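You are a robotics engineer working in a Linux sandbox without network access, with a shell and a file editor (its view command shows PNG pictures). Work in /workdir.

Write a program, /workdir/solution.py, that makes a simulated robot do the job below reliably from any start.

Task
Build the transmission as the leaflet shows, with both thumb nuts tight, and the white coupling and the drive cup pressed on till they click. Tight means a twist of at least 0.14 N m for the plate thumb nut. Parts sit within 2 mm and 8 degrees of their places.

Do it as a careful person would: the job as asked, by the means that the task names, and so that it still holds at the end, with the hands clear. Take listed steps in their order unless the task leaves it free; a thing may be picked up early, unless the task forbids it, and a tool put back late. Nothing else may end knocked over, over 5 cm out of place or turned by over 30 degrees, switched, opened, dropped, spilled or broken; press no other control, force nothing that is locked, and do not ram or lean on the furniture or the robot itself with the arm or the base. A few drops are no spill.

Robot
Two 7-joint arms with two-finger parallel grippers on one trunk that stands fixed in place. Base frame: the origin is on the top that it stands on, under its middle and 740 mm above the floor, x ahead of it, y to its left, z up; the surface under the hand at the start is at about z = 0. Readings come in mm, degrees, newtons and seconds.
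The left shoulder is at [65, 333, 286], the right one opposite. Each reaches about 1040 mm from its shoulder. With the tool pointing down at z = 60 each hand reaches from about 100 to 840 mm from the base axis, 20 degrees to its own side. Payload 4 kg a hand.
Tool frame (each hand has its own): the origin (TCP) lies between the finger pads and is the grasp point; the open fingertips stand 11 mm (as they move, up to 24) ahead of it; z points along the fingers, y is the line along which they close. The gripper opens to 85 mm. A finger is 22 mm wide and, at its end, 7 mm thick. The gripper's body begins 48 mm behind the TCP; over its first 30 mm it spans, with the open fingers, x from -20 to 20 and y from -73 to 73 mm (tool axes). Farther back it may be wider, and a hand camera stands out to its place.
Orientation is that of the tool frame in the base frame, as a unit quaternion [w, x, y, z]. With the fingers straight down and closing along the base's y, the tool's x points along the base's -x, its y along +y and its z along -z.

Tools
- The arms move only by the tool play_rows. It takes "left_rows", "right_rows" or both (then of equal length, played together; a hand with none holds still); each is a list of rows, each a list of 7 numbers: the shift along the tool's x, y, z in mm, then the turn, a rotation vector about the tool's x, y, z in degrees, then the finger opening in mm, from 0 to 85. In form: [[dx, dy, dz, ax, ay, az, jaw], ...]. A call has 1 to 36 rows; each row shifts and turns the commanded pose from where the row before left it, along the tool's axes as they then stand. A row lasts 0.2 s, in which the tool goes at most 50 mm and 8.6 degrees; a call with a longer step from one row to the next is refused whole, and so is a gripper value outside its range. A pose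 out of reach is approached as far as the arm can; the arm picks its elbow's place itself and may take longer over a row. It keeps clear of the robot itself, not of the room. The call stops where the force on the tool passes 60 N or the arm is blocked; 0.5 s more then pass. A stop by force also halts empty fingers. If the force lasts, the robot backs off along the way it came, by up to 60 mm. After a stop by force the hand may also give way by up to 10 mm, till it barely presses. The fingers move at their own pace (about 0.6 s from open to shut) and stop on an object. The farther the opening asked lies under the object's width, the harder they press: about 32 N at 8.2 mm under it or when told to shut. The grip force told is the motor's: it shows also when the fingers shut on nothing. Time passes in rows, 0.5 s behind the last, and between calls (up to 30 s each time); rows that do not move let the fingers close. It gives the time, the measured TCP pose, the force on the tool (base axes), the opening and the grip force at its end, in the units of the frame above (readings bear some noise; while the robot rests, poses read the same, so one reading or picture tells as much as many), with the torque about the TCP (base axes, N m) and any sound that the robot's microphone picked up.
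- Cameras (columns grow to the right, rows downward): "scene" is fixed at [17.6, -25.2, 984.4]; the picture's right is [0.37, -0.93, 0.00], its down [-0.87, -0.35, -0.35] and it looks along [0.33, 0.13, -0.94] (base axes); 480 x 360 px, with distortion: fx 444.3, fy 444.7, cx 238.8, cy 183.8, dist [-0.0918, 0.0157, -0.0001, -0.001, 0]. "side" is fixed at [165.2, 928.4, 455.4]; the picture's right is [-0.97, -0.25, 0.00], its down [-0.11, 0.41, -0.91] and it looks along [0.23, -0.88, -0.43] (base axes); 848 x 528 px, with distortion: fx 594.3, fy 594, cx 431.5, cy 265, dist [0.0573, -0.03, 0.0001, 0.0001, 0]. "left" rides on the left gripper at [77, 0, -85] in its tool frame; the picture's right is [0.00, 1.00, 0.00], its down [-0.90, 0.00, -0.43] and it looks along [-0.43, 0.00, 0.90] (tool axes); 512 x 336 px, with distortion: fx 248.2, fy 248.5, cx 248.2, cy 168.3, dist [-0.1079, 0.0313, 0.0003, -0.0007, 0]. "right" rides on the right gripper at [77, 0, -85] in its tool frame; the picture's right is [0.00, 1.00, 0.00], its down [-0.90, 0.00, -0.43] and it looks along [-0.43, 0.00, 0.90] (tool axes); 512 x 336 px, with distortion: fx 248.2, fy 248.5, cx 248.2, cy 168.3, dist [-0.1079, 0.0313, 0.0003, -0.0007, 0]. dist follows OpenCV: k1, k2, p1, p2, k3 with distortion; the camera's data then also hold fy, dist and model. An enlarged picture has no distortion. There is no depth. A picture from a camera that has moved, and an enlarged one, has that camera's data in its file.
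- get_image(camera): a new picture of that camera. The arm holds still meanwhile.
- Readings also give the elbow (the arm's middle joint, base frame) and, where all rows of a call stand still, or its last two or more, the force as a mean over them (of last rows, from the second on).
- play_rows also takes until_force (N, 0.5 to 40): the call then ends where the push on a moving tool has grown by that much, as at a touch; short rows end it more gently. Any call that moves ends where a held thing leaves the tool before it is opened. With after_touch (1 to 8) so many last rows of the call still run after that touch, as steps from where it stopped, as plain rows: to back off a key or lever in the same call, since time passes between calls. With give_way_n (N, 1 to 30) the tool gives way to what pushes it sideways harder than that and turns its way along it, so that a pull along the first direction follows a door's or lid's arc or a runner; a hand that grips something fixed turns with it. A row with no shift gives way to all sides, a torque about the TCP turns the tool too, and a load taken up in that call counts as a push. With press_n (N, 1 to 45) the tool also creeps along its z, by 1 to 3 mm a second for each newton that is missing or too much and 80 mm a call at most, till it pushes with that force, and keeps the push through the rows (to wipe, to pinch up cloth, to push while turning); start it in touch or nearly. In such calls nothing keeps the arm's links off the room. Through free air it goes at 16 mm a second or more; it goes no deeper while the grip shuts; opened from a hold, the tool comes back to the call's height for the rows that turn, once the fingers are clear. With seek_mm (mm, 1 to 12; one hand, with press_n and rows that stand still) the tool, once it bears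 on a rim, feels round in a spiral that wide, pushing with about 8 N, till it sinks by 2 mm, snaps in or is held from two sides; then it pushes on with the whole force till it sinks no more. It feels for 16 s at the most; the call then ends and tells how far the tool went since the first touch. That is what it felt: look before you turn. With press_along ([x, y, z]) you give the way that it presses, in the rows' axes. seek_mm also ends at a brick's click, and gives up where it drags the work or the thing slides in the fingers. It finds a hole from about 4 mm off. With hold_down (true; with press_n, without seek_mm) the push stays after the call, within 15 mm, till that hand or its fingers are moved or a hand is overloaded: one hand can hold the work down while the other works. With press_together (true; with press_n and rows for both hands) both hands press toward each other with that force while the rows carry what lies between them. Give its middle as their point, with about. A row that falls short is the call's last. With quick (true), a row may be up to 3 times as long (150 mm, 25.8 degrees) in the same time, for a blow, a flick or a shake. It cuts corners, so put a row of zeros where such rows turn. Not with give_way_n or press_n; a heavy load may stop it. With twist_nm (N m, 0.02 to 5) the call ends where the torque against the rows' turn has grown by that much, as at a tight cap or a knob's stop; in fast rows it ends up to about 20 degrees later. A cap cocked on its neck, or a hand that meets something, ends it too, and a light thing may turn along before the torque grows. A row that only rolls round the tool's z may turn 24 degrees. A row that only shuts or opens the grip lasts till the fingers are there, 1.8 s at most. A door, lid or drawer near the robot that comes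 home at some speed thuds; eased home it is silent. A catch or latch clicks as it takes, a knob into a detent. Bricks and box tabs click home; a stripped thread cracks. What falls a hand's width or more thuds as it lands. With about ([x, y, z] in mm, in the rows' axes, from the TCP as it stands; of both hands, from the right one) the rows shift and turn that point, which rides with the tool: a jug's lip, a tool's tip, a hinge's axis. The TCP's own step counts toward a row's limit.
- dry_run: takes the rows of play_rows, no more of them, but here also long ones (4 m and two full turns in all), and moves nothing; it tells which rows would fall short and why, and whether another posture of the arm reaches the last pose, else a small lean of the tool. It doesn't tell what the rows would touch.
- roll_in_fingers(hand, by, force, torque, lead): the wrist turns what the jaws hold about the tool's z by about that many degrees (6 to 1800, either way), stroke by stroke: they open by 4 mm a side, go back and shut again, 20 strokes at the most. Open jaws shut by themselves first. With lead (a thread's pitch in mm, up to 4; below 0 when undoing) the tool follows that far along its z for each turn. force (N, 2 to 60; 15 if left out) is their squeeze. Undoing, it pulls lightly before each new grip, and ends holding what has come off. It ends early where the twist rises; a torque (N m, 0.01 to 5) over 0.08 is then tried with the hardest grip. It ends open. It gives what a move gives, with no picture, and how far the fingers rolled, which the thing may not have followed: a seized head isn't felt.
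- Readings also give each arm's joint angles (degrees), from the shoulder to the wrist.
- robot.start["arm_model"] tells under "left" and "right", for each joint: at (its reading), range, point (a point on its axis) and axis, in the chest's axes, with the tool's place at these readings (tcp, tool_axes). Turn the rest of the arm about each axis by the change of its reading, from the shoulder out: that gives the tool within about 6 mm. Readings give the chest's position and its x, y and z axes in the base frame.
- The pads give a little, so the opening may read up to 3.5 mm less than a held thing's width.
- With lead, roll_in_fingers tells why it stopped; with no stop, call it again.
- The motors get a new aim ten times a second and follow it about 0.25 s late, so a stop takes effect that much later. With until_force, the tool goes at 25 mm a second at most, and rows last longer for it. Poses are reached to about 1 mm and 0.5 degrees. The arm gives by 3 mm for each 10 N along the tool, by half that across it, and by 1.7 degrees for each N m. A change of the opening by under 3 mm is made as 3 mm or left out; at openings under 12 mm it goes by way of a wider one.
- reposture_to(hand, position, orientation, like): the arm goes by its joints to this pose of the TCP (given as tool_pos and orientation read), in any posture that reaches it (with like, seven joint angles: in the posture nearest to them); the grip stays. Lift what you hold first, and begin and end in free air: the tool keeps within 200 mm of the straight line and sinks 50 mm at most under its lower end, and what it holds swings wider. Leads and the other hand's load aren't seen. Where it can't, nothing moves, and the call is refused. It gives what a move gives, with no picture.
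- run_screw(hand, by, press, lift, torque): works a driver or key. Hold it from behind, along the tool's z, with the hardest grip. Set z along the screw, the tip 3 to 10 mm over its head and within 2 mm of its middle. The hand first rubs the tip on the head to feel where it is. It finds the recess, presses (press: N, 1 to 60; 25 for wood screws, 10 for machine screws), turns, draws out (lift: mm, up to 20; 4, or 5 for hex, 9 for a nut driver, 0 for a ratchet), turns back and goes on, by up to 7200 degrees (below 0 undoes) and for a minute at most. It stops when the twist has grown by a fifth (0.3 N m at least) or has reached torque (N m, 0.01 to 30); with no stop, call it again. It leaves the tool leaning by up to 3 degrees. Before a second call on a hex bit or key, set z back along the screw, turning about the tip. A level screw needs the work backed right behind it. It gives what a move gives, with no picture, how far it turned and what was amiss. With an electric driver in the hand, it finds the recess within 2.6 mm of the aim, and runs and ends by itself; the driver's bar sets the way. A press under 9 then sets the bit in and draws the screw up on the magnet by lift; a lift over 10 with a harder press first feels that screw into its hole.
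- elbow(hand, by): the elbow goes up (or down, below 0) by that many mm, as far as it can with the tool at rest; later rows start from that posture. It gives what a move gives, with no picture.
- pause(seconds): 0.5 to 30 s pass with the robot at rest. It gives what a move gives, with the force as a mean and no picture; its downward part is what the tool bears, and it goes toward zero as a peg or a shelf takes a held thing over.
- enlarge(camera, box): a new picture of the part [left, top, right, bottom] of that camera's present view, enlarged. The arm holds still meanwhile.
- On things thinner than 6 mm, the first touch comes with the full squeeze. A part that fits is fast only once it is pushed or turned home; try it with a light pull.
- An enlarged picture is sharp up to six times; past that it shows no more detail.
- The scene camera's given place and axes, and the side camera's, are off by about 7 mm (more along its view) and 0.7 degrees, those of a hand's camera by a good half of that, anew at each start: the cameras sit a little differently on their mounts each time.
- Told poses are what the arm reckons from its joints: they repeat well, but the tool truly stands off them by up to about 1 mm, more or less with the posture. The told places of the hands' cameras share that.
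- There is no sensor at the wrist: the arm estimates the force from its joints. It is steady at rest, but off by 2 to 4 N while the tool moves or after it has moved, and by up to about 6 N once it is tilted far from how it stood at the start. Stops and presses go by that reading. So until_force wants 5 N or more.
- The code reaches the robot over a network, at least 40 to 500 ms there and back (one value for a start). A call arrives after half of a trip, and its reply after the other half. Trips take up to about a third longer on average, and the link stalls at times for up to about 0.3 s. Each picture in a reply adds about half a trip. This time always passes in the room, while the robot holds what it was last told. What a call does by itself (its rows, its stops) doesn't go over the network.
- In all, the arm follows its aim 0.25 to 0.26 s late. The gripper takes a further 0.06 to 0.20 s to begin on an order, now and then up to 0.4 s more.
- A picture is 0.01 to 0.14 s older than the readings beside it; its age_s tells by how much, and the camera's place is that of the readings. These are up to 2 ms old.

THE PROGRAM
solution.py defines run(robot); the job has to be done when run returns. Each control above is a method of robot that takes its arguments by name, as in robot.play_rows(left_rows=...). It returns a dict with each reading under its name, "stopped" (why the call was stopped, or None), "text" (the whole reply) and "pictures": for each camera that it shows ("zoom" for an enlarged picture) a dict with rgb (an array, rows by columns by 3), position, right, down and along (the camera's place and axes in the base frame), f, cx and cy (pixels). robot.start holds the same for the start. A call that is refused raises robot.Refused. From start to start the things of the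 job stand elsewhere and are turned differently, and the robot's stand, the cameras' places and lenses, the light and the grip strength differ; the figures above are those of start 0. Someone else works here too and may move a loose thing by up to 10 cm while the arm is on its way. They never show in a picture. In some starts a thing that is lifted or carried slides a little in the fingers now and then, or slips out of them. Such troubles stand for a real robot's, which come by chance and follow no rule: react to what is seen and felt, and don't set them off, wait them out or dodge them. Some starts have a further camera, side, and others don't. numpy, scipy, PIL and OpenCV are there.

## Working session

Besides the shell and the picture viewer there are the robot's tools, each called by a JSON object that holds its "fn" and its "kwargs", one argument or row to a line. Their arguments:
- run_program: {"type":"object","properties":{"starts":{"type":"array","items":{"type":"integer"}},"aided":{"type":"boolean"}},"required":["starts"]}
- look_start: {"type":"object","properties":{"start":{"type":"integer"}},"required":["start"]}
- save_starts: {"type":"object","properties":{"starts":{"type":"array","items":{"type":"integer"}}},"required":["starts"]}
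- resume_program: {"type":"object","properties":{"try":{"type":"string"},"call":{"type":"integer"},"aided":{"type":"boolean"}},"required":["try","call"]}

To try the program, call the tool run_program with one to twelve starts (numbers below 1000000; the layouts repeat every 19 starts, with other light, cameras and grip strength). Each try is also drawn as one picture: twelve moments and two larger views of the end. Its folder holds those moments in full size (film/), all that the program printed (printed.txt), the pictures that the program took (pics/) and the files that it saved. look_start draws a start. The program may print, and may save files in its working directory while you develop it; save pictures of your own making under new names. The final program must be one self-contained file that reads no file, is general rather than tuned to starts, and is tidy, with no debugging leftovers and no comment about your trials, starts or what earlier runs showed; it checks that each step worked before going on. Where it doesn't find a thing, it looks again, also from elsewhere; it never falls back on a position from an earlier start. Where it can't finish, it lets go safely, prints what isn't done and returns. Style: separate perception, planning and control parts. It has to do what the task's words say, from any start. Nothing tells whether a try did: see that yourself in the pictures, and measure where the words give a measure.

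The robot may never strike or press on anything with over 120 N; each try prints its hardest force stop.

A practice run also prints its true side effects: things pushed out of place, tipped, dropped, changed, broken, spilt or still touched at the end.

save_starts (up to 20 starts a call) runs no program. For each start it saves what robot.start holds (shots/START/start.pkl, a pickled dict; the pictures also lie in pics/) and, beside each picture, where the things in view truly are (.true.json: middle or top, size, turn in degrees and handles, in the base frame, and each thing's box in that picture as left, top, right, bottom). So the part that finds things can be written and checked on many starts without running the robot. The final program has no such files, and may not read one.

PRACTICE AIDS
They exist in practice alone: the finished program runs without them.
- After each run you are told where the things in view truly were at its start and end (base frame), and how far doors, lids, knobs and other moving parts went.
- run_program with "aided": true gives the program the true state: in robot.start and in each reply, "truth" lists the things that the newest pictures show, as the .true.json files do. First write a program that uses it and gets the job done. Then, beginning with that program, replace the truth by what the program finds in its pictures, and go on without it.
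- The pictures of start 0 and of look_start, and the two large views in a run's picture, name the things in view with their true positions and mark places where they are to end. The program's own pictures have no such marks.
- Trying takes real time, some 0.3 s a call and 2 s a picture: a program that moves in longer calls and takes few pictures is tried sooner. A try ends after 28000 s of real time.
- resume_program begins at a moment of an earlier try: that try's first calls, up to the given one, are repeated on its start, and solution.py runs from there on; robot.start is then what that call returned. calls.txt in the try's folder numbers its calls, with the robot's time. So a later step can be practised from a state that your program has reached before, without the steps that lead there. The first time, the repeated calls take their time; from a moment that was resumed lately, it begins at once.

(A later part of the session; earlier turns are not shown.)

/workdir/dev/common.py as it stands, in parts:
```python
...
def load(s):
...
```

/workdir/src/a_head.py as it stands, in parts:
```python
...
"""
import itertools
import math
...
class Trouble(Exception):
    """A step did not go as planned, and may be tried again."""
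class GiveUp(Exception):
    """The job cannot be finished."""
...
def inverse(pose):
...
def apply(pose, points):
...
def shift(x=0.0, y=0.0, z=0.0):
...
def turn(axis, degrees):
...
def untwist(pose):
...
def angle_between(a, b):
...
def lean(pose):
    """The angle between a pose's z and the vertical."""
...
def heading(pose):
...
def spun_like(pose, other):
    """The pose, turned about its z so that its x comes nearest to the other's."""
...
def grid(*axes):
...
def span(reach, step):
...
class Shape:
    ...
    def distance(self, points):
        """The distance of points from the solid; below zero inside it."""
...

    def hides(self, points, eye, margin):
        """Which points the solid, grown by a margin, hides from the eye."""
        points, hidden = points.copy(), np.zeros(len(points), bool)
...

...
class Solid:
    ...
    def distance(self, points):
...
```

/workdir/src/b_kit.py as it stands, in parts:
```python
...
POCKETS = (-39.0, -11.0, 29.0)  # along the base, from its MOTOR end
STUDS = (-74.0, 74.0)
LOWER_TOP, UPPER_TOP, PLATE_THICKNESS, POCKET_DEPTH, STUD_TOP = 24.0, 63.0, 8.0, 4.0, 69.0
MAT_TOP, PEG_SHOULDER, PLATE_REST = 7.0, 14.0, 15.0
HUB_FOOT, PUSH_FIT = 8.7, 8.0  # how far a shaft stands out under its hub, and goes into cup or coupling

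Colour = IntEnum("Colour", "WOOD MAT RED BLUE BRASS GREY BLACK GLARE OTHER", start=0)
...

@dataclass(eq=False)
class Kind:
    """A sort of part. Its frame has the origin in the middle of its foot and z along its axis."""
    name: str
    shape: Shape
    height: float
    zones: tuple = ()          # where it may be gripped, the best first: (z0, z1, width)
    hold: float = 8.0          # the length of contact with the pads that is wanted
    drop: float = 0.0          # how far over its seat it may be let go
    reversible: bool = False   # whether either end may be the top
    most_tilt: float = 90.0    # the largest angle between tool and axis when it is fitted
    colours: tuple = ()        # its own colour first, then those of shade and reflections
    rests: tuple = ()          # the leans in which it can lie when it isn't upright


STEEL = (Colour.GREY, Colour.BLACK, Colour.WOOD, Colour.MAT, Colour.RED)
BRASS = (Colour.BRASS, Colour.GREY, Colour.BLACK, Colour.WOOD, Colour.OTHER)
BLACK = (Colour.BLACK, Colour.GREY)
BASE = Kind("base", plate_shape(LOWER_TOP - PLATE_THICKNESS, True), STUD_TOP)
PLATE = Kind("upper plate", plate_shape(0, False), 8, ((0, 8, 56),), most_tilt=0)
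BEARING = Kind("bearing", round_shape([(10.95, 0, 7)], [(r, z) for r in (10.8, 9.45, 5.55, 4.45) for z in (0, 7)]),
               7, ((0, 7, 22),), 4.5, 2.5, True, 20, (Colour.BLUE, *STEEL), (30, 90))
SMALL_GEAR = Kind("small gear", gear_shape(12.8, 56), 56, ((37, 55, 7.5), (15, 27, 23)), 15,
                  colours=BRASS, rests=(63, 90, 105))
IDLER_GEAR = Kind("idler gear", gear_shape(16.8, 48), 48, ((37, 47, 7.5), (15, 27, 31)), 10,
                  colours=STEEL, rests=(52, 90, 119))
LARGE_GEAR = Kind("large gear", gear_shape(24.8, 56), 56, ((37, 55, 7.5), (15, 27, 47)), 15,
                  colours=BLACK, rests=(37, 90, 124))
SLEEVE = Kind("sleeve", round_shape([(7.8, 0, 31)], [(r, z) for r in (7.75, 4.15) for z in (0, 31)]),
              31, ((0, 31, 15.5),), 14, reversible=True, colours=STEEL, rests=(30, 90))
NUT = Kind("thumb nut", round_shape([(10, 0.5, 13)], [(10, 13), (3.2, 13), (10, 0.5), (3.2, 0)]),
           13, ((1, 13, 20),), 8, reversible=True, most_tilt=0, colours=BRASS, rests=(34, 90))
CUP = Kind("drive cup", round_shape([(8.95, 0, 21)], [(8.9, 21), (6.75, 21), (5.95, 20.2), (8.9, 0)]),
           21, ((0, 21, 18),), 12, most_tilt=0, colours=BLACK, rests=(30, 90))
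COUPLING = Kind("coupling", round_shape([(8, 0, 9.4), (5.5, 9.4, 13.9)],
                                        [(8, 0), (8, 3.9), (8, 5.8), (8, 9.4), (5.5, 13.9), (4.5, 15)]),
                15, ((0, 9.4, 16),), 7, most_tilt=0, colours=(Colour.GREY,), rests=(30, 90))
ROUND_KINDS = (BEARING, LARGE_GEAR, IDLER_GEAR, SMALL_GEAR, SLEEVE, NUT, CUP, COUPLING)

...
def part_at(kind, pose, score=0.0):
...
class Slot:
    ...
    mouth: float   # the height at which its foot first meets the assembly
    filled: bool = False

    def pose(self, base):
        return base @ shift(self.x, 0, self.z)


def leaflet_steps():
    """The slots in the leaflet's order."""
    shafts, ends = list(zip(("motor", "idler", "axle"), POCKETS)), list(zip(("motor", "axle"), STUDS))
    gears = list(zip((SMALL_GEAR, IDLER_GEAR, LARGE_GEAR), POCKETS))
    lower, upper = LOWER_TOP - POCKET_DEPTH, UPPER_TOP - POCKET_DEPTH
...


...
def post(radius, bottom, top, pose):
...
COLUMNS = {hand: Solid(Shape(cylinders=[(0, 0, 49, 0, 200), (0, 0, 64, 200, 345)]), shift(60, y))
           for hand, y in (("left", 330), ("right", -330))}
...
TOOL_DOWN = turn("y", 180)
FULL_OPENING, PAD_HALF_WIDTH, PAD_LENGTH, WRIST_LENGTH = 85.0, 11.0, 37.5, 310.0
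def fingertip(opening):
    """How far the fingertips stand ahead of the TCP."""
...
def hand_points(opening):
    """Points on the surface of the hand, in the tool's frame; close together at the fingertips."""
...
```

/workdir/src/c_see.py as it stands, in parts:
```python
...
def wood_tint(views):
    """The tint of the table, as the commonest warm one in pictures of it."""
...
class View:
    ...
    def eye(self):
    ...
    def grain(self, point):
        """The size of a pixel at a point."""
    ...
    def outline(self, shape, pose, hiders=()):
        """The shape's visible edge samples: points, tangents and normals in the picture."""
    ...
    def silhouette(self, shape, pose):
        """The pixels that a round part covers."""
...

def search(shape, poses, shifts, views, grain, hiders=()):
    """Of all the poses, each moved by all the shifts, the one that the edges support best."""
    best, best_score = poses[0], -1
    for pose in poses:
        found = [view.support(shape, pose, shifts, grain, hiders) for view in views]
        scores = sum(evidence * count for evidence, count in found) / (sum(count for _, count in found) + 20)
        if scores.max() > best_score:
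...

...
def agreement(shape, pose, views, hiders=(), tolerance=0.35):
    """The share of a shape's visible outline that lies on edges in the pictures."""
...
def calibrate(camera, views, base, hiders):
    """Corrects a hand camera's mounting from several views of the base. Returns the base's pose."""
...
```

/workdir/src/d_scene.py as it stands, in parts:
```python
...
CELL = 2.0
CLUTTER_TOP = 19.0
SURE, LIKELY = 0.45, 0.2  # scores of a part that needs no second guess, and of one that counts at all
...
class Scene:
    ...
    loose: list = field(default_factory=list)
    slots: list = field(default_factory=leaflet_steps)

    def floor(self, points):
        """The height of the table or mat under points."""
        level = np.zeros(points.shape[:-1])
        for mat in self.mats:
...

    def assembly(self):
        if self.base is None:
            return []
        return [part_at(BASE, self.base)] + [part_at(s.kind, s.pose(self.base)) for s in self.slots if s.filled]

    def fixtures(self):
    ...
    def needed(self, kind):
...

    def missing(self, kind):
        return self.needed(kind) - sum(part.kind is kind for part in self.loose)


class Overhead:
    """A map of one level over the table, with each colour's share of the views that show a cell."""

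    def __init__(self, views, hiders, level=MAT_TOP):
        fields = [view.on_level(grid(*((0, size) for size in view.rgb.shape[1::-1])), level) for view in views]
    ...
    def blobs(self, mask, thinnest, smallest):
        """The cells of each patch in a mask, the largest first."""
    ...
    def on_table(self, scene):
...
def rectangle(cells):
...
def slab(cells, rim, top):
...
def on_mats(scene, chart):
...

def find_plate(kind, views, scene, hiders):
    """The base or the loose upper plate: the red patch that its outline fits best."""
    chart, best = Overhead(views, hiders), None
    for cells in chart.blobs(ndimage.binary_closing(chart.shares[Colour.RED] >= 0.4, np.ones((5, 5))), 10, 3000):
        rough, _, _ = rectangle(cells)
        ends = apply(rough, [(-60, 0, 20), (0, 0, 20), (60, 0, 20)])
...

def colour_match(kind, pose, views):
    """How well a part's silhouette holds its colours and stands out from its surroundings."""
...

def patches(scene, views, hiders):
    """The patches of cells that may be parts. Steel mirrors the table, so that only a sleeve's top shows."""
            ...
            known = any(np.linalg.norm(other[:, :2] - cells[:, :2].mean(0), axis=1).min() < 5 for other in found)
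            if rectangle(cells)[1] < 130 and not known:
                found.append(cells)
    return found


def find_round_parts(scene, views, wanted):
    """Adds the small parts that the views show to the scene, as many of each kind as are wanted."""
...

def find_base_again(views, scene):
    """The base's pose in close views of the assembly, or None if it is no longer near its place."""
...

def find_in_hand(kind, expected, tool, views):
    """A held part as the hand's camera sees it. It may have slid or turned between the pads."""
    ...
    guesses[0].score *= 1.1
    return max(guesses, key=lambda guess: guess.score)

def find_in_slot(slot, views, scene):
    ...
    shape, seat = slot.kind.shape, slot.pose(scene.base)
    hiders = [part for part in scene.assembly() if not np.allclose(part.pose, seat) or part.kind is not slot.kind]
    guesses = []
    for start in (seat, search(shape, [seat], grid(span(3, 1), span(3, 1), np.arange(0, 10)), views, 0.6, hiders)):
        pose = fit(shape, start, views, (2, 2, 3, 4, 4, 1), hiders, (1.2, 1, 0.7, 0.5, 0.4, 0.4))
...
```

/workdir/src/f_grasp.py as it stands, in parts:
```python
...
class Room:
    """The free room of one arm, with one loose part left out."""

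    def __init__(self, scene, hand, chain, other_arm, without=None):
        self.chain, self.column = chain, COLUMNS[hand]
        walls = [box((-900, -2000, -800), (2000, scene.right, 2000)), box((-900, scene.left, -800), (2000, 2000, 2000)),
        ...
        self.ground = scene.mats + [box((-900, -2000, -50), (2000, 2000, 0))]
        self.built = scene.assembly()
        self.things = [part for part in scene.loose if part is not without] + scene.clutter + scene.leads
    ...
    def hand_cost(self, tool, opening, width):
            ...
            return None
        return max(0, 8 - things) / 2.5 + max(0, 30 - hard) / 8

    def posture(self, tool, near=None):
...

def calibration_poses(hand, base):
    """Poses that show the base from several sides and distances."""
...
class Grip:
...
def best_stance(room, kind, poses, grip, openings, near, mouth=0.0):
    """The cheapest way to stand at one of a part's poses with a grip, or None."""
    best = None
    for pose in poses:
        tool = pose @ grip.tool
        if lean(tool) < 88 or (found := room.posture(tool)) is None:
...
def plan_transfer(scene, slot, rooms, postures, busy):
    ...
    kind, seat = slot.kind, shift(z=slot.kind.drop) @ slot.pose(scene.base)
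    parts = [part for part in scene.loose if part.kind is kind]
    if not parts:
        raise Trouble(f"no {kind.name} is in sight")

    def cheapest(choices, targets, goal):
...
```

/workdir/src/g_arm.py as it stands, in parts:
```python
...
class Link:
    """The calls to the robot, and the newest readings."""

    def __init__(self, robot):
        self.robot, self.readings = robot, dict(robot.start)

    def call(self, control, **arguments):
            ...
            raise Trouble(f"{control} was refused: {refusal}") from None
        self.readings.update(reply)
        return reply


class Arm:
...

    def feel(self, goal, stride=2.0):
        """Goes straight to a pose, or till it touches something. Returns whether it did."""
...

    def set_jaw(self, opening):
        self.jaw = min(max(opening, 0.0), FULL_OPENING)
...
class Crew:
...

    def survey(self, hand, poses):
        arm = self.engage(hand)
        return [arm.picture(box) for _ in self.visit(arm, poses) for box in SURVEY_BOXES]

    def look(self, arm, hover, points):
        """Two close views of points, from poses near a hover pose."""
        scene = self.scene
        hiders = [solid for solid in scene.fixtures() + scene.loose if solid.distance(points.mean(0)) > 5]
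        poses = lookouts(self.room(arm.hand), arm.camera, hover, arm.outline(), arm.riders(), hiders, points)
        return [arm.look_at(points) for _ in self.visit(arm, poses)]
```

View /workdir/runs/015_start23/film.png

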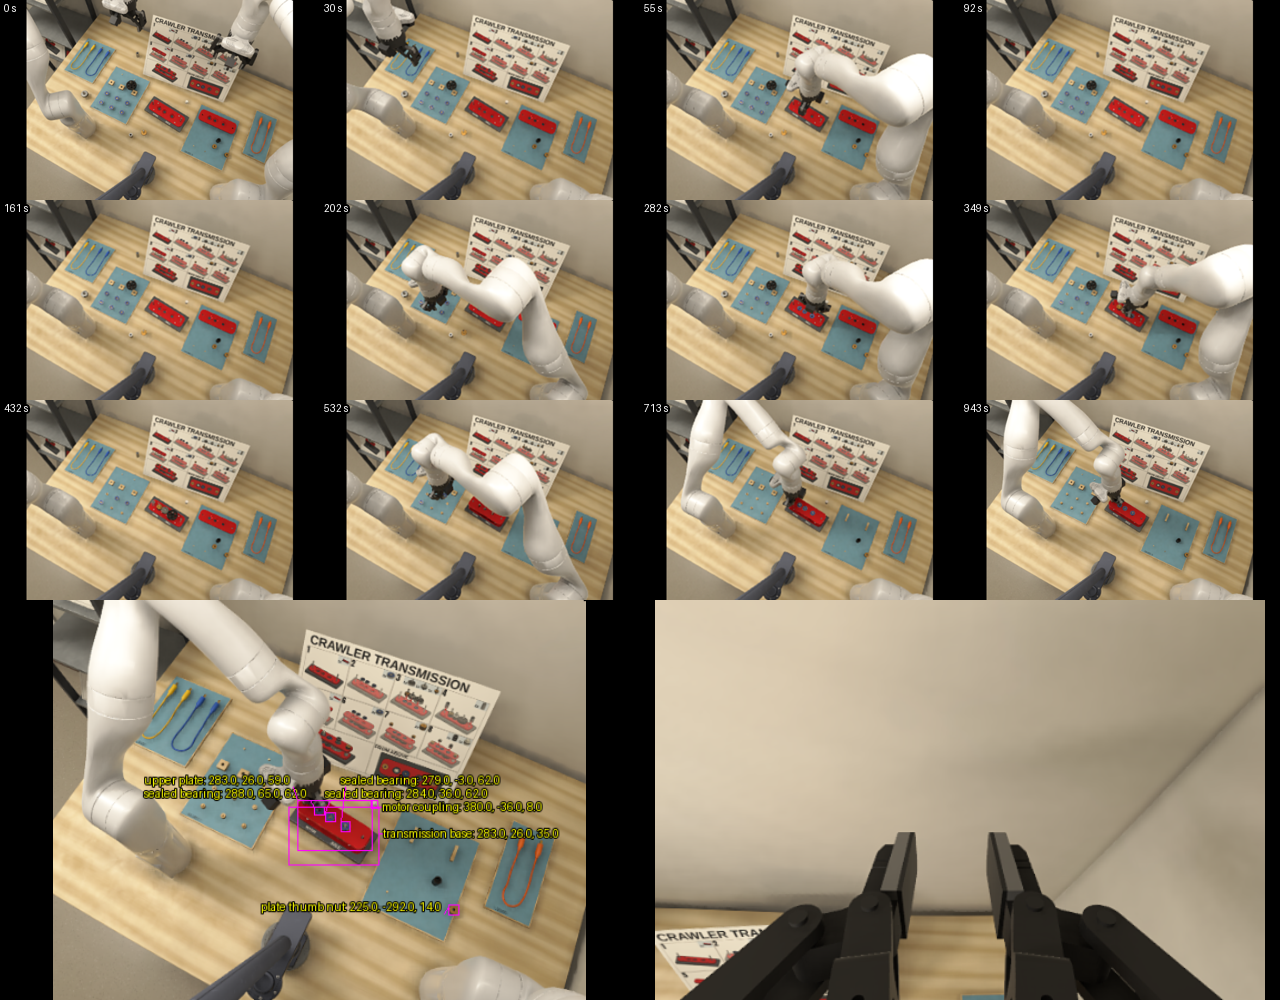

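```bash
cd /workdir; cp -r src /tmp/src_v1; python3 - <<'EOF'
import re
def sub(f, old, new, count=1):
    s=open(f).read()
    assert old in s, (f, old)
    open(f,'w').write(s.replace(old,new,count))
A,B,C,D,F,G='src/a_head.py','src/b_kit.py','src/c_see.py','src/d_scene.py','src/f_grasp.py','src/g_arm.py'
sub(A,'''    def hides(self, points, eye, margin):
        """Which points the solid, grown''','''    def relief(self, points):
        """The height of the solid's top, straight over or under points."""
        flat, level = points[..., :2], np.full(points.shape[:-1], -np.inf)
        tops = [(((flat > low[:2]) & (flat < high[:2])).all(-1), high[2]) for low, high in self.boxes]
        tops += [(np.linalg.norm(flat - (x, y), axis=-1) < radius, z1) for x, y, radius, _, z1 in self.cylinders]
        for within, top in tops:
            level[within & (level < top)] = top
        for x, radius, z0, z1 in reversed(self.bores):
            level[(np.linalg.norm(flat - (x, 0), axis=-1) < radius) & (level == z1)] = z0
        return level

    def hides(self, points, eye, margin):
        """Which points the solid, grown''')
sub(B,'''    filled: bool = False

    def pose(self, base):
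        return base @ shift(self.x, 0, self.z)
''','''    filled: bool = False
    done: bool = False

    def pose(self, base):
        return base @ shift(self.x, 0, self.z)

    def part(self, base):
        return part_at(self.kind, self.pose(base))
''')
sub(B,"ROUND_KINDS = (BEARING, LARGE_GEAR, IDLER_GEAR, SMALL_GEAR, SLEEVE, NUT, CUP, COUPLING)",
"GEARS, FASTENED = (SMALL_GEAR, IDLER_GEAR, LARGE_GEAR), (NUT, CUP, COUPLING)\nROUND_KINDS = (BEARING, *GEARS, SLEEVE, *FASTENED)")
sub(B,"list(zip((SMALL_GEAR, IDLER_GEAR, LARGE_GEAR), POCKETS))","list(zip(GEARS, POCKETS))")
sub(B,"reversible=True, most_tilt=0, colours=BRASS","reversible=True, most_tilt=40, colours=BRASS")
sub(B,"12, most_tilt=0, colours=BLACK, rests=(30, 90))","12, colours=BLACK, rests=(30, 90, 180))")
sub(B,"(5.95, 20.2), (8.9, 0)]","(5.95, 20.2), (8.9, 0), (4, 0)]")
sub(B,"7, most_tilt=0, colours=(Colour.GREY,), rests=(30, 90))","7, most_tilt=40, colours=(Colour.GREY,), rests=(30, 90, 180))")
sub(B,"(5.5, 13.9), (4.5, 15)]","(5.5, 13.9), (4.5, 15), (4, 0)]")
sub(C,'''def search(shape, poses, shifts, views, grain, hiders=()):
    """Of all the poses, each moved by all the shifts, the one that the edges support best."""
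    best, best_score = poses[0], -1
    for pose in poses:
        found''','''def search(shape, poses, shifts, views, grain, hiders=()):
    """Of all the poses, each moved by all the shifts, the one that the edges support best.
    There may be one table of shifts for all poses or one for each."""
    best, best_score = poses[0], -1
    for pose, shifts in zip(poses, np.broadcast_to(shifts, (len(poses), *np.shape(shifts)[-2:]))):
        found''')

sub(D,'''    slots: list = field(default_factory=leaflet_steps)
''','''    slots: list = field(default_factory=leaflet_steps)
    doubt: np.ndarray = None                      # a place round which things may have changed
    mistaken: list = field(default_factory=list)  # guesses of parts that a close look did not bear out
    failed: list = field(default_factory=list)    # tool poses at which something went wrong
''')
sub(D,'''    def assembly(self):
        if self.base is None:
            return []
        return [part_at(BASE, self.base)] + [part_at(s.kind, s.pose(self.base)) for s in self.slots if s.filled]
''','''    def relief(self, points):
        """The height of the table, mat or assembly under points."""
        tops = [part.shape.relief(apply(inverse(part.pose), points)) + part.pose[2, 3] for part in self.assembly()]
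        return np.max([self.floor(points), *tops], 0)

    def assembly(self, without=None):
        if self.base is None:
            return []
        return [part_at(BASE, self.base)] + [s.part(self.base) for s in self.slots if s.filled and s is not without]

    def on_assembly(self, part):
        return self.base is not None and self.relief(part.middle[None])[0] > MAT_TOP
''')
s=open(D).read()
a=s.index('def colour_match'); b=s.index('def patches')
s=s[:a]+'''def colour_match(kind, pose, views, on_assembly):
    """How well a part's silhouette holds its colours and stands out from its surroundings."""
    fitting, own, apart = [], [], []
    for view in views:
        covered = view.silhouette(kind.shape, pose)
        size = 2 * max(1, round(1.2 / view.grain(pose[:3, 3]))) + 1
        grown = cv2.dilate(covered, np.ones((size, size)))
        inside = view.colours[covered > 0]
        outside = view.colours[cv2.dilate(grown, np.ones((size, size))) > grown]
        if len(inside) > 50 and len(outside):
            fitting.append(np.isin(inside, (*kind.colours, Colour.GLARE)).mean())
            own.append((inside == kind.colours[0]).mean() + 0.4 * (inside == Colour.GLARE).mean())
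            apart.append(max(np.isin(outside, (Colour.WOOD, Colour.MAT, Colour.RED)).mean(), 0.7 * on_assembly))
    if not own:
        return 0.0
    proof = min(max(own) / 0.25, 1)
    return np.mean(fitting) * (0.6 + 0.4 * proof) * (0.3 + 0.7 * np.mean(apart))


def rated(kind, pose, views, scene, hiders):
    """A guess with its score: by edges, by colours and by how usual such a pose is."""
    part = part_at(kind, pose)
    usual = 1 if lean(pose) < 10 else 0.85
    if kind is BEARING and pose[2, 3] < PEG_SHOULDER - 3.5:
        usual *= 0.85
    usual *= 0.7 ** sum(guess.kind is kind and guess.distance(part.middle) < 2 for guess in scene.mistaken)
    colours = colour_match(kind, pose, views, scene.on_assembly(part))
    part.score = usual * colours * agreement(kind.shape, pose, views, hiders)
    return part


def best_of(parts):
    return max(parts, key=lambda part: part.score)


def seek_upright(kind, cells, views, scene, hiders):
    """The best upright pose of a kind with its axis through one of the cells."""
    middle, found = cells.mean(0) * (1, 1, 0), []
    levels = {*scene.floor(middle + grid(span(12, 6), span(12, 6), [0])), *[PEG_SHOULDER] * (kind is BEARING)}
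    for level in levels:
        pose = search(kind.shape, [shift(*middle[:2], level)], cells * (1, 1, 0) - middle, views, 1.2, hiders)
        pose = fit(kind.shape, pose, views, (3, 3, 0.3, 0.2, 0.2, 1), hiders, (2, 1.5, 1, 0.7))
        found.append(rated(kind, pose, views, scene, hiders))
    return best_of(found)


def seek_fallen(kind, cells, views, scene, hiders, anyhow=False):
    """The best pose of a kind that rests with its middle over one of the cells: in one of its
    usual leans, or anyhow, as it may when it has dropped onto other things."""
    middle, found, reach = cells.mean(0) * (1, 1, 0), [], 110
    offsets = cells[:, :2] - middle[:2]
    ground = scene.relief(middle + grid(span(reach, 1), span(reach, 1), [0])).reshape(2 * reach + 1, -1)
    for tilt in range(0, 91 if kind.reversible else 181, 15) if anyhow else kind.rests:
        poses, shifts = [], []
        for way in range(0, 360, 15 if tilt % 180 else 360):
            pose = turn("z", way) @ turn("y", tilt) @ shift(*-kind.shape.middle)
            rims = apply(pose, kind.shape.edges[::3, :3])
            i, j = np.clip(np.round(offsets[:, None] + rims[:, :2]).astype(int) + reach, 0, 2 * reach).T
            heights = (ground[i, j].T - rims[:, 2]).max(1)
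            usual = np.median(heights)
            poses.append(shift(*middle[:2], usual) @ pose)
            shifts.append(np.vstack([np.c_[offsets, heights - usual + rise] for rise in (0, 5)[:1 + anyhow]]))
        pose = search(kind.shape, poses, shifts, views[:2 + anyhow], 1.5, () if anyhow else hiders)
        spread = (3, 3, 3, 1, 10, 10) if anyhow else (3, 3, 0.3, 1, 3, 10)
        pose = fit(kind.shape, pose, views, spread, hiders, (3, 2.5, 2, 1.5, 1.2, 1, 0.7),
                   axes=spun_like(np.eye(4), pose @ turn("y", -tilt)) if tilt % 180 else np.eye(4))
        found.append(rated(kind, pose, views, scene, hiders))
        found[-1].score *= 0.9 ** anyhow
    return best_of(found)


'''+s[b:]
a=s.index('def find_round_parts'); b=s.index('def find_in_hand')
s=s[:a]+'''def assembly_tiles(scene):
    """Patches of cells that cover the assembly and its near surroundings."""
    tile = grid(span(24, CELL), span(26, CELL), [0])
    return [apply(scene.base, tile + (x, y, 35)) for x in span(96, 48) for y in (-26, 26)]


def guess_parts(kinds, cells, views, scene, hiders, anyhow):
    """Poses of the kinds that could account for a patch of cells."""
    kinds = [kind for kind in kinds if anyhow or colour_share((kind.colours[0], Colour.GLARE), cells, views) > 0.02]
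    guesses = [seek_fallen(kind, cells, views, scene, hiders, True) if anyhow else
               seek_upright(kind, cells, views, scene, hiders) for kind in kinds]
    if not anyhow and all(part.score < SURE for part in guesses):
        guesses += [seek_fallen(kind, cells, views, scene, hiders) for kind in kinds]
    return guesses


def find_round_parts(scene, views, least, anyhow=False):
    """Adds the small parts that are missing from the scene, as far as the views show them with a least score."""
    tried = {}
    while kinds := [kind for kind in ROUND_KINDS if scene.missing(kind)]:
        hiders, guesses = scene.fixtures() + scene.assembly() + scene.loose, []
        for cells in patches(scene, views, hiders) + assembly_tiles(scene) * anyhow:
            near = [solid for solid in hiders if solid.distance(cells).min() < 60]
            chosen, key = views_of(cells.mean(0), views, [] if anyhow else near), cells.tobytes()
            if chosen and key not in tried:
                tried[key] = guess_parts(kinds, cells, chosen, scene, near, anyhow)
            guesses += tried.get(key, [])
        added = []
        for part in sorted(guesses, key=lambda part: -part.score):
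            clear = all(other.distance(part.middle) > 3 for other in scene.loose + scene.assembly()[1:])
            if scene.missing(part.kind) and clear and part.score > max(least, 0.6 * added[0].score if added else 0):
                scene.loose.append(part)
                added.append(part)
        if not added:
            break


def read_clutter(scene, views):
    """Whatever else stands on the mats or the table: holders and pegs."""
    chart = Overhead(views, scene.fixtures() + scene.assembly() + scene.loose + scene.leads)
    odd = chart.blobs(on_mats(scene, chart) & (chart.shares[Colour.WOOD] > 0.3), 2, 8)
    odd += chart.blobs(chart.on_table(scene) & ~chart.bare, 6, 150)
    clutter = [slab(cells, 0, CLUTTER_TOP) for cells in odd]
    for part in scene.loose:
        raised = abs(part.pose[2, 3] - PEG_SHOULDER) < 2.5 and lean(part.pose) < 10 and not scene.on_assembly(part)
        if raised and part.kind is BEARING:
            clutter.append(post(5, -10, BEARING.height - 0.5, part.pose))
        if raised and part.kind is PLATE:
            clutter += [post(6, -10, 20, part.pose @ shift(x)) for x in STUDS]
    return clutter


def look_over(scene, views, anyhow=False):
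    """Brings the scene up to date where the views show it. Parts may lie anyhow once one has dropped."""
    def unseen(solids):
        return [solid for solid in solids if len(views_of(solid.middle, views, scene.fixtures())) < 2]

    scene.loose = unseen(scene.loose)
    if scene.missing(PLATE) and (plate := find_plate(PLATE, views, scene, scene.fixtures() + scene.assembly())):
        scene.loose.append(plate)
    if anyhow:
        find_round_parts(scene, views, 0.35)
        find_round_parts(scene, views, 0.3, anyhow=True)
    find_round_parts(scene, views, LIKELY)
    scene.clutter = unseen(scene.clutter) + read_clutter(scene, views)


# ======================================================================================
# Perception: close looks
# ======================================================================================

def settled(part, views, scene, hiders):
    """A part found roughly, measured finely in close views."""
    pose = part.pose
    if part.kind is PLATE:
        pose = fit(part.shape, pose, views, (3, 3, 2, 0.5, 0.5, 3), hiders, (2.5, 2, 1.5, 1, 0.7, 0.5))
        return part_at(PLATE, pose, agreement(part.shape, pose, views, hiders))
    tilt = 0.3 if lean(pose) < 2 else 5
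    return rated(part.kind, fit(part.shape, pose, views, (2, 2, 2, tilt, tilt, tilt), hiders), views, scene, hiders)


def neighbours(part, scene):
    return [other for other in scene.fixtures() + scene.assembly() + scene.loose
            if other is not part and other.distance(part.middle) < 120]


def find_again(part, views, scene):
    """A loose part as close views show it, or None if it is no longer near its place."""
    kind, hiders = part.kind, neighbours(part, scene)
    poses = [part.pose @ turn("z", a) for a in (span(2, 1) if kind is PLATE else [0])]
    pose = search(kind.shape, poses, grid(span(8, 1), span(8, 1), span(2, 2)), views, 1, hiders)
    found = settled(part_at(kind, pose), views, scene, hiders)
    if kind is not PLATE and (found.score < SURE or lean(pose) > 2):
        cells = part.middle + grid(span(10, 1.5), span(10, 1.5), [0])
        guesses = [seek_upright(kind, cells, views, scene, hiders), seek_fallen(kind, cells, views, scene, hiders)]
        found = best_of([found] + [settled(guess, views, scene, hiders) for guess in guesses])
        if found.score < 0.35:
            guess = seek_fallen(kind, cells, views, scene, hiders, anyhow=True)
            found = best_of([found, settled(guess, views, scene, hiders)])
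    return found if found.score > LIKELY else None


def find_base_again(views, scene, guesses, hiders=()):
    """The base's pose in close views of the assembly, or None if it is near none of the guesses."""
    base, *built = scene.assembly()
    lead, found = next((part for part in built if part.kind is PLATE), base), []
    for guess in guesses:
        move = guess @ inverse(base.pose)
        others = [*hiders, *(Solid(part.shape, move @ part.pose) for part in (base, *built) if part is not lead)]
        pose = search(lead.shape, [move @ lead.pose @ turn("z", a) for a in span(1.5, 1.5)],
                      grid(span(7, 0.8), span(7, 0.8), span(1.5, 1.5)), views, 0.8, others)
        pose = fit(lead.shape, pose, views, (3, 3, 1.5, 0.15, 0.15, 2), others, (2, 1.5, 1, 0.7, 0.5, 0.4))
        found.append(part_at(BASE, pose @ inverse(lead.pose) @ base.pose, agreement(lead.shape, pose, views, others)))
    return best_of(found).pose if found and best_of(found).score > 0.35 else None


def find_moved_base(views, scene):
    """The base's pose in views of the table, wherever it now stands; or None."""
    covered = any(part.kind is PLATE for part in scene.assembly())
    chart = Overhead(views, scene.fixtures(), UPPER_TOP if covered else LOWER_TOP)
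    guesses = [rectangle(cells)[0] @ turn("z", flip) for cells in red_patches(chart) for flip in (0, 180)]
    guesses = [guess for guess in guesses if abs(heading(inverse(scene.base) @ guess)) < 100
               and np.linalg.norm((guess - scene.base)[:3, 3]) < 150]
    return find_base_again(views, scene, guesses)


def find_seat(slot, views, scene):
    """A slot's pose, measured on the very part that it is to go on or into."""
    parts = scene.assembly()
    host = min((part for part in parts if part.kind is slot.host),
               key=lambda part: np.linalg.norm(part.middle - slot.pose(scene.base)[:3, 3]))
    hiders = [part for part in parts if part is not host]
    pose = fit(host.shape, host.pose, views, (0.7, 0.7, 0.3, 0.05, 0.05, 0.3), hiders, (1, 0.7, 0.5, 0.4))
    return pose @ inverse(host.pose) @ slot.pose(scene.base)


'''+s[b:]
s=s.replace('''    hiders = [part for part in scene.assembly() if not np.allclose(part.pose, seat) or part.kind is not slot.kind]
    guesses = []
''','''    hiders, guesses = scene.assembly(without=slot), []
''').replace("    return max(guesses, key=lambda guess: guess.score)","    return best_of(guesses)")
s=s.replace('''def find_plate(kind, views, scene, hiders):''','''def red_patches(chart):
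    return chart.blobs(ndimage.binary_closing(chart.shares[Colour.RED] >= 0.4, np.ones((5, 5))), 10, 3000)


def find_plate(kind, views, scene, hiders):''')
s=s.replace('''    chart, best = Overhead(views, hiders), None
    for cells in chart.blobs(ndimage.binary_closing(chart.shares[Colour.RED] >= 0.4, np.ones((5, 5))), 10, 3000):
''','''    best = None
    for cells in red_patches(Overhead(views, hiders)):
''')
s=s.replace('''                found.append(cells)
    return found
''','''                found.append(cells)
    around = grid((-8, 0, 8), (-8, 0, 8), [0])
    return [np.unique((cells[:, None] + around).reshape(-1, 3), axis=0) for cells in found]
''')
s=s.replace("            if rectangle(cells)[1] < 130 and not known:","            if rectangle(cells)[1] < 130 and not known:")
open(D,'w').write(s)

sub(F,'''    """The free room of one arm, with one loose part left out."""''','''    """The free room of one arm, with one loose part or one slot's part left out."""''')
sub(F,"self.chain, self.column = chain, COLUMNS[hand]","self.chain, self.column, self.failed = chain, COLUMNS[hand], scene.failed")
sub(F,"self.built = scene.assembly()","self.built = scene.assembly(without)")
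sub(F,'''        return max(0, 8 - things) / 2.5 + max(0, 30 - hard) / 8
''','''        repeats = sum((tool[:3, 1] @ other[:3, 1]) ** 8 for other in self.failed
                      if np.linalg.norm((tool - other)[:3, 3]) < 20)
        return max(0, 8 - things) / 2.5 + max(0, 30 - hard) / 8 + 3 * repeats
''')
sub(F,'''def calibration_poses''','''def search_poses(camera, place):
    """Poses from which a hand's camera sees the surroundings of a place, from several sides."""
    return [camera_at(camera, apply(shift(*place[:2]) @ turn("z", yaw), (-85, 0, 320)), 0, yaw)
            for yaw in (180, 100, 260, 20, 140, 220, 60, 300)]


def calibration_poses''')
sub(F,'''    parts = [part for part in scene.loose if part.kind is kind]
    if not parts:
        raise Trouble(f"no {kind.name} is in sight")
''','''    parts = scene.at_hand(kind)
    if not parts:
        raise Trouble(f"no {kind.name} is in sight")
''')
open(F,'a').write('''

@dataclass(eq=False)
class Visit:
    """Which hand goes to a slot's part, and how it meets it."""
    hand: str
    grip: Grip
    place: Stance
    slot: Slot


def plan_visit(scene, slot, rooms, postures, busy):
    """The cheapest way to stand straight over a slot's part: round a nut, or with shut fingers on anything else."""
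    kind, visits = slot.kind, []
    if kind is NUT:
        grip, opening = grips(NUT)[0], grips(NUT)[0].width + 8
    else:
        grip, opening = Grip(shift(z=kind.height + fingertip(0)) @ TOOL_DOWN, 0, 0, 0), 0
    for hand, joints in postures.items():
        if place := best_stance(rooms(hand, slot), kind, spins(slot.pose(scene.base), kind), grip, [opening], joints):
            visits.append(Visit(hand, grip, place, slot))
    if not visits:
        raise Trouble(f"the {slot.name} is out of reach")
    return min(visits, key=lambda visit: visit.place.cost + 2.5 * (visit.hand != busy))
''')
sub(D,'''    def missing(self, kind):
        return self.needed(kind) - sum(part.kind is kind for part in self.loose)
''','''    def missing(self, kind):
        return max(0, self.needed(kind) - sum(part.kind is kind for part in self.loose))

    def at_hand(self, kind):
        """The loose parts of a kind; one that lies on the assembly has to go first."""
        parts = [part for part in self.loose if part.kind is kind]
        return [part for part in parts if self.on_assembly(part)] or parts
''')
sub(G,'''    """The calls to the robot, and the newest readings."""

    def __init__(self, robot):
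        self.robot, self.readings = robot, dict(robot.start)
''','''    """The calls to the robot, the newest readings and the sounds heard lately."""

    def __init__(self, robot):
        self.robot, self.readings, self.heard = robot, dict(robot.start), ""
''')
sub(G,'''        self.readings.update(reply)
''','''        self.readings.update(reply)
        self.heard += str(reply.get("heard") or "")
''')
sub(G,'''    def feel(self''','''    def clear(self):
        """Goes straight up till the hand and its load are over everything on the table."""
        height = TRAVEL_HEIGHT - apply(self.aim, self.outline())[:, 2].min()
        if height > 1:
            self.rise(height, 15)

    def feel(self''')
sub(G,'''    def set_jaw(''','''    def roll(self, degrees, torque):
        """Screws what is between the fingers on. Returns whether it got tight."""
        reply = self.link.call("roll_in_fingers", hand=self.hand, by=degrees, force=15, torque=torque, lead=PITCH)
        self.arrive()
        if reply["stopped"] and "torque asked" not in reply["stopped"]:
            raise Trouble(f"the turning was stopped: {reply['stopped']}")
        return bool(reply["stopped"])

    def set_jaw(''')
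sub(G,'''    def survey(self, hand, poses):
        arm = self.engage(hand)
        return [arm.picture(box) for _ in self.visit(arm, poses) for box in SURVEY_BOXES]
''','''    def survey(self, hand, poses):
        arm = self.engage(hand)
        arm.set_jaw(FULL_OPENING)
        return [arm.picture(box) for _ in self.visit(arm, poses) for box in SURVEY_BOXES]

    def survey_round(self, place):
        """Views of a place's surroundings from three sides, by the hand that gets there best."""
        choices = {}
        for hand, arm in self.arms.items():
            room, poses = self.room(hand), search_poses(arm.camera, place)
            choices[hand] = [pose for pose in poses if room.stand(pose, hand_points(FULL_OPENING)) is not None][:3]
        hand = max(choices, key=lambda hand: (len(choices[hand]), hand == self.busy))
        return self.survey(hand, choices[hand])
''')
sub(B,"HUB_FOOT, PUSH_FIT","PITCH = 1.0  # of the studs' thread\nHUB_FOOT, PUSH_FIT")
EOF
cat > src/h_job.py <<'EOF'
# ======================================================================================
# Control: taking, fitting and fastening parts
# ======================================================================================

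SNUG, TIGHT = 0.18, 0.26  # N m; the twist at which a nut is down, and that with which it is finished
PUSHES = (20, 30, 40)     # N; for cup and coupling


def surroundings(part, margin):
    """Points in and round a part."""
    low, high = part.shape.low - margin, part.shape.high + margin
    return apply(part.pose, grid(*(np.linspace(a, b, 4) for a, b in zip(low, high))))


class Errand:
    """What one hand does for one slot."""

    def __init__(self, crew, plan):
        self.crew, self.scene, self.plan, self.slot = crew, crew.scene, plan, plan.slot
        self.arm = crew.engage(plan.hand)

    def hover(self, stance):
        return shift(z=stance.rise) @ stance.part @ self.plan.grip.tool

    def look_at_base(self, points, hiders=()):
        """Measures the base anew, in two views of points. Returns the views."""
        views = self.crew.look(self.arm, self.hover(self.plan.place), points)
        base = find_base_again(views, self.scene, [self.scene.base], hiders)
        if base is None:
            self.scene.doubt = self.scene.base[:3, 3]
            raise Trouble("the base is no longer where it was")
        self.scene.base = base
        return views

    def inspect(self):
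        """Notes whether the slot's part is in it. Returns how far over its seat it is."""
        scene, slot, kind = self.scene, self.slot, self.slot.kind
        around = apply(slot.pose(scene.base), grid((-42, 0, 42), (-30, 0, 30), (0, kind.height)))
        views = self.look_at_base(surroundings(slot.part(scene.base), 5) if kind is PLATE else around,
                                  [slot.part(scene.base)] * (not slot.filled))
        found = find_in_slot(slot, views, scene)
        aside, over, tilt = misfit(found, slot.pose(scene.base))
        highest = slot.mouth - slot.z if kind in FASTENED else 1.8
        slot.filled = found.score > 0.3 and aside < 1.8 and over < highest and tilt < (12 if kind in FASTENED else 6)
        if not slot.filled:
            scene.doubt = found.middle
            raise Trouble(f"the {kind.name} is not in its place")
        slot.done = kind not in FASTENED
        return over


class Handling(Errand):
    """One transfer, from the look at the loose part to the check of it in its slot."""

    def carry_out(self):
        self.kind = self.plan.part.kind
        try:
            self.take(self.approach())
            if self.slot:
                self.fit()
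            else:
                self.set_down(self.plan.place)
        except Trouble:
            self.withdraw()
            raise
        if self.slot:
            self.inspect()

    def holding(self):
        return -4 < self.arm.opening - self.plan.grip.width < 2.5

    def forget(self, why):
        """Takes the part out of the scene, so that it is sought again."""
        self.scene.loose.remove(self.plan.part)
        self.scene.doubt = self.plan.part.middle
        return Trouble(why)

    def approach(self):
        """Measures the loose part and brings the open fingers just over it. Returns its pose."""
        arm, plan, scene, part = self.arm, self.plan, self.scene, self.plan.part
        arm.set_jaw(plan.pick.opening)
        views = self.crew.look(arm, self.hover(plan.pick), surroundings(part, 8))
        found = find_again(part, views, scene)
        if found is None:
            scene.mistaken.append(part)
            raise self.forget(f"the {self.kind.name} is no longer where it was")
        pose, expected = alike(found, plan.pick.part), part.middle
        if angle_between(pose[:3, 2], plan.pick.part[:3, 2]) > 8 or np.linalg.norm(found.middle - expected) > 7:
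            part.pose = found.pose
            raise Trouble(f"the {self.kind.name} lies otherwise than it seemed")
        tool = pose @ plan.grip.tool
        self.crew.travel(arm, shift(z=plan.pick.rise) @ tool, plan.pick.joints)
        clearance = surroundings(found, 0)[:, 2].max() + 6 - apply(tool, arm.outline())[:, 2].min()
        arm.go(shift(z=clearance) @ tool, 25)
        last, hiders = arm.look_at(surroundings(found, 4)), neighbours(part, scene)
        found = settled(found, views + [last], scene, hiders)
        if not still_there(found, views, last, hiders):
            raise self.forget(f"the {self.kind.name} has been moved")
        return alike(found, pose)

    def take(self, pose):
        arm, plan = self.arm, self.plan
        tool = pose @ plan.grip.tool
        if arm.feel(tool, 4):
            arm.rise(1.5)
        if arm.pose[2, 3] < tool[2, 3] + 0.6 * self.kind.hold:
            arm.set_jaw(plan.grip.width - 9)
        if not self.holding():
            self.scene.failed.append(tool)
            arm.set_jaw(plan.pick.opening)
            raise self.forget(f"the fingers did not get hold of the {self.kind.name}")
        self.scene.loose.remove(plan.part)
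        plan.pick.part, arm.load = pose, part_at(self.kind, centred(inverse(arm.pose) @ pose, plan.grip))
        arm.rise(12, 4)
        arm.rise(plan.pick.rise - 12, 15)
        self.check_load()

    def check_load(self):
        """Measures how the part sits in the fingers now."""
        arm = self.arm
        view = arm.look_at(surroundings(arm.riders(arm.pose)[1], 4), see_load=True)
        if not self.holding():
            raise Trouble(f"the {self.kind.name} has slipped out of the fingers")
        found = find_in_hand(self.kind, view.tool @ arm.load.pose, view.tool, [view])
        if found.score > LIKELY:
            arm.load = part_at(self.kind, inverse(view.tool) @ found.pose)

    def tool_for(self, pose, height):
        """The tool's pose with the held part at a height over a pose."""
        return shift(z=height) @ pose @ inverse(self.arm.load.pose)

    def over(self, seat):
        """How far the held part's foot is over a seat."""
        return (self.arm.pose @ self.arm.load.pose - seat)[2, 3]

    def let_go(self, opening):
        self.arm.set_jaw(opening)
        self.arm.load = None
        self.arm.clear()

    def fit(self):
        arm, plan, scene, slot = self.arm, self.plan, self.scene, self.slot
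        views = self.look_at_base(apply(scene.base, grid(span(80, 20), span(28, 14), (LOWER_TOP, slot.mouth))))
        seat, depth = spun_like(find_seat(slot, views, scene), plan.place.part), slot.mouth - slot.z
        self.crew.travel(arm, self.tool_for(seat, plan.place.rise), plan.place.joints)
        for _ in range(3):
            arm.go(self.tool_for(seat, depth + 18), 15)
            close = arm.look_at(apply(slot.pose(scene.base), grid((-30, 30), (-28, 28), [depth])))
            self.check_load()
            seat = spun_like(find_seat(slot, views + [close], scene), seat)
            arm.go(self.tool_for(seat, depth + 6), 6)
            if self.insert(seat):
                return self.let_go(plan.place.opening)
            arm.rise(depth + 10 - self.over(seat), 6)
        scene.failed.append(self.tool_for(seat, 0))
        raise Trouble(f"the {self.kind.name} does not go in")

    def insert(self, seat):
        """Lowers the held part into its seat, and feels for the way where it catches. Returns whether it is in."""
        arm = self.arm
        arm.feel(self.tool_for(seat, -4))
        if self.holding() and self.over(seat) > (3.5 if self.kind is BEARING else 4.4):
            if self.kind in GEARS and self.over(seat) > self.slot.mouth - self.slot.z + 1.5:
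                steps = [arm.load.pose @ turn("z", a) @ inverse(arm.load.pose) for a in [2] * 5 + [-2] * 10 + [2] * 5]
                arm.press(6, [untwist(step) for step in steps])
            else:
                arm.press(8, seek_mm=3)
        if not self.holding():
            raise Trouble(f"the {self.kind.name} has slipped out of the fingers")
        return self.over(seat) < 5.5

    def set_down(self, stance):
        arm = self.arm
        self.crew.travel(arm, self.tool_for(stance.part, stance.rise), stance.joints)
        self.check_load()
        arm.go(self.tool_for(stance.part, 18), 15)
        arm.feel(self.tool_for(stance.part, -3))
        self.scene.loose.append(part_at(self.kind, stance.part))
        self.let_go(stance.opening)

    def withdraw(self):
        """Puts back what the hand still holds, or notes where it has dropped it."""
        arm = self.arm
        for _ in range(3):
            arm.set_jaw(arm.jaw)
            if arm.load and not self.holding():
                self.scene.doubt, arm.load = arm.riders(arm.pose)[1].middle, None
            with contextlib.suppress(Trouble):
                arm.clear()
                if arm.load:
                    self.set_down(self.plan.pick)
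                return
        if arm.load:
            raise GiveUp(f"the {self.kind.name} can't be put down")


class Fastening(Errand):
    """Tightens a nut that sits on its stud, or presses cup or coupling home."""

    def carry_out(self):
        arm, plan, slot = self.arm, self.plan, self.slot
        arm.set_jaw(plan.place.opening)
        over = self.inspect()
        tool = shift(z=over) @ spun_like(slot.pose(self.scene.base), plan.place.part) @ plan.grip.tool
        self.crew.travel(arm, shift(z=plan.place.rise) @ tool, plan.place.joints)
        try:
            arm.go(shift(z=14) @ tool, 15)
            fast = self.tighten(tool) if slot.kind is NUT else self.press_home(tool)
        finally:
            arm.set_jaw(plan.place.opening)
            arm.clear()
        if self.inspect() > 1.8 or not fast:
            raise Trouble(f"the {slot.kind.name} is not fast yet")
        slot.done = True

    def tighten(self, tool):
        if self.arm.feel(tool, 3):
            raise Trouble("the fingers met something beside the nut")
        snug = any(self.arm.roll(1080, SNUG) for _ in range(4))
        if snug:
            self.arm.roll(40, TIGHT)
        return snug

    def press_home(self, tool):
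        self.arm.feel(shift(z=-4) @ tool)
        for force in PUSHES:
            self.arm.press(force)
            if "snap" in self.crew.link.heard:
                return True
        return False


# ======================================================================================
# The job
# ======================================================================================

ATTEMPTS = 14  # for each slot


class Job:
    def __init__(self, robot):
        self.scene = Scene()
        self.crew = Crew(robot, self.scene)

    def survey(self):
        crew = self.crew
        hands = sorted(crew.arms, key=lambda hand: hand != crew.busy)
        return [view for hand in hands for view in crew.survey(hand, survey_poses(hand, crew.arms[hand].camera))]

    def explore(self):
        """Looks the table over, and corrects the hands' cameras on the base."""
        crew, scene = self.crew, self.scene
        crew.begin()
        views = self.survey()
        for arm in crew.arms.values():
            arm.camera.wood = wood_tint([view for view in views if view.camera is arm.camera])
        read_room(scene, views)
        base = find_plate(BASE, views, scene, scene.fixtures())
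        if base is None:
            raise GiveUp("the base is not in sight")
        scene.base = base.pose
        for hand in reversed(crew.arms):
            arm = crew.engage(hand)
            face = apply(scene.base, grid((-90, 90), (-30, 30), [LOWER_TOP]))
            close = [arm.look_at(face) for _ in crew.visit(arm, calibration_poses(hand, scene.base))]
            scene.base = calibrate(arm.camera, close, scene.base, scene.fixtures())
        read_room(scene, views)
        look_over(scene, views)

    def sweeps(self):
        """Ever wider looks: round the doubtful place, at the assembly, over the table, and at all of it closely."""
        crew, scene = self.crew, self.scene
        doubt, base = scene.doubt, scene.base[:3, 3]
        if doubt is not None:
            yield crew.survey_round(doubt)
            if np.linalg.norm((doubt - base)[:2]) > 60:
                yield crew.survey_round(base)
        yield self.survey()
        for place in grid((480, 280, 100), np.arange(scene.right + 110, scene.left, 220)):
            yield crew.survey_round(place)

    def search(self, kind):
        """Looks till every part of a kind is accounted for."""
        scene = self.scene
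        for views in filter(None, self.sweeps()):
            if len(close := views_of(scene.base[:3, 3], views)) > 1:
                base = find_base_again(close, scene, [scene.base])
                base = find_moved_base(views, scene) if base is None else base
                scene.base = scene.base if base is None else base
            look_over(scene, views, anyhow=True)
            if not scene.missing(kind):
                break
        scene.doubt = None

    def step(self, slot):
        """Does the next thing that a slot needs."""
        crew, scene = self.crew, self.scene
        if scene.doubt is not None or not (slot.filled or scene.at_hand(slot.kind)):
            self.search(slot.kind)
        planning = crew.room, crew.postures(), crew.busy
        if slot.filled:
            Fastening(crew, plan_visit(scene, slot, *planning)).carry_out()
        elif taken := scene.taken_slot(slot.kind):
            scene.loose.remove(taken[1])
            Errand(crew, plan_visit(scene, taken[0], *planning)).inspect()
        else:
            Handling(crew, plan_transfer(scene, slot, *planning)).carry_out()

    def complete(self, slot):
        self.crew.link.heard = ""
        for _ in range(ATTEMPTS):
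            if slot.done:
                return
            try:
                self.step(slot)
            except Trouble as trouble:
                print(f"{slot.name}: {trouble}")
        if not slot.done:
            raise GiveUp(f"the {slot.name} can't be fitted")

    def build(self):
        for slot in self.scene.slots:
            self.complete(slot)

    def finish(self):
        """Takes the hands clear and tells what isn't done."""
        with contextlib.suppress(Trouble):
            self.crew.park()
        left = [slot.name for slot in self.scene.slots if not slot.done]
        print("Not done: " + ", ".join(left) if left else "The transmission is built.")


def run(robot):
    job = Job(robot)
    try:
        job.explore()
        job.build()
    except (Trouble, GiveUp) as reason:
        print(f"Giving up: {reason}")
    job.finish()
EOF
python3 - <<'EOF'
def sub(f, old, new, count=1):
    s=open(f).read()
    assert old in s, (f, old)
    open(f,'w').write(s.replace(old,new,count))
D='/workdir/src/d_scene.py'
sub('/workdir/src/a_head.py','import itertools','import contextlib\nimport itertools')
sub(D,'''    def at_hand(self, kind):''','''    def taken_slot(self, kind):
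        """An empty slot in which a loose part of a kind seems to have landed, and that part; or None."""
        pairs = itertools.product((slot for slot in self.slots if slot.kind is kind and not slot.filled),
                                  (part for part in self.loose if part.kind is kind))
        return next(((slot, part) for slot, part in pairs
                     if np.less(np.abs(misfit(part, slot.pose(self.base))), (1.8, 2.5, 7)).all()), None)

    def at_hand(self, kind):''')
sub(D,'''@dataclass(eq=False)
class Scene:''','''def misfit(part, seat):
    """How far a part is beside a seat and over it, and how much it leans."""
    off = apply(inverse(seat), part.middle) - part.shape.middle
    tilt = lean(inverse(seat) @ part.pose)
    return math.hypot(*off[:2]), off[2], min(tilt, 180 - tilt) if part.kind.reversible else tilt


@dataclass(eq=False)
class Scene:''')
sub(D,'''def find_base_again(''','''def still_there(part, views, last, hiders):
    """Whether the last view shows a part about as well as the earlier ones did, if it can show it at all."""
    if len(last.outline(part.shape, part.pose, hiders)[0]) < 40:
        return True
    return agreement(part.shape, part.pose, [last], hiders) > 0.45 * agreement(part.shape, part.pose, views, hiders)


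def find_base_again(''')
EOF
```

```text
(no output)
```

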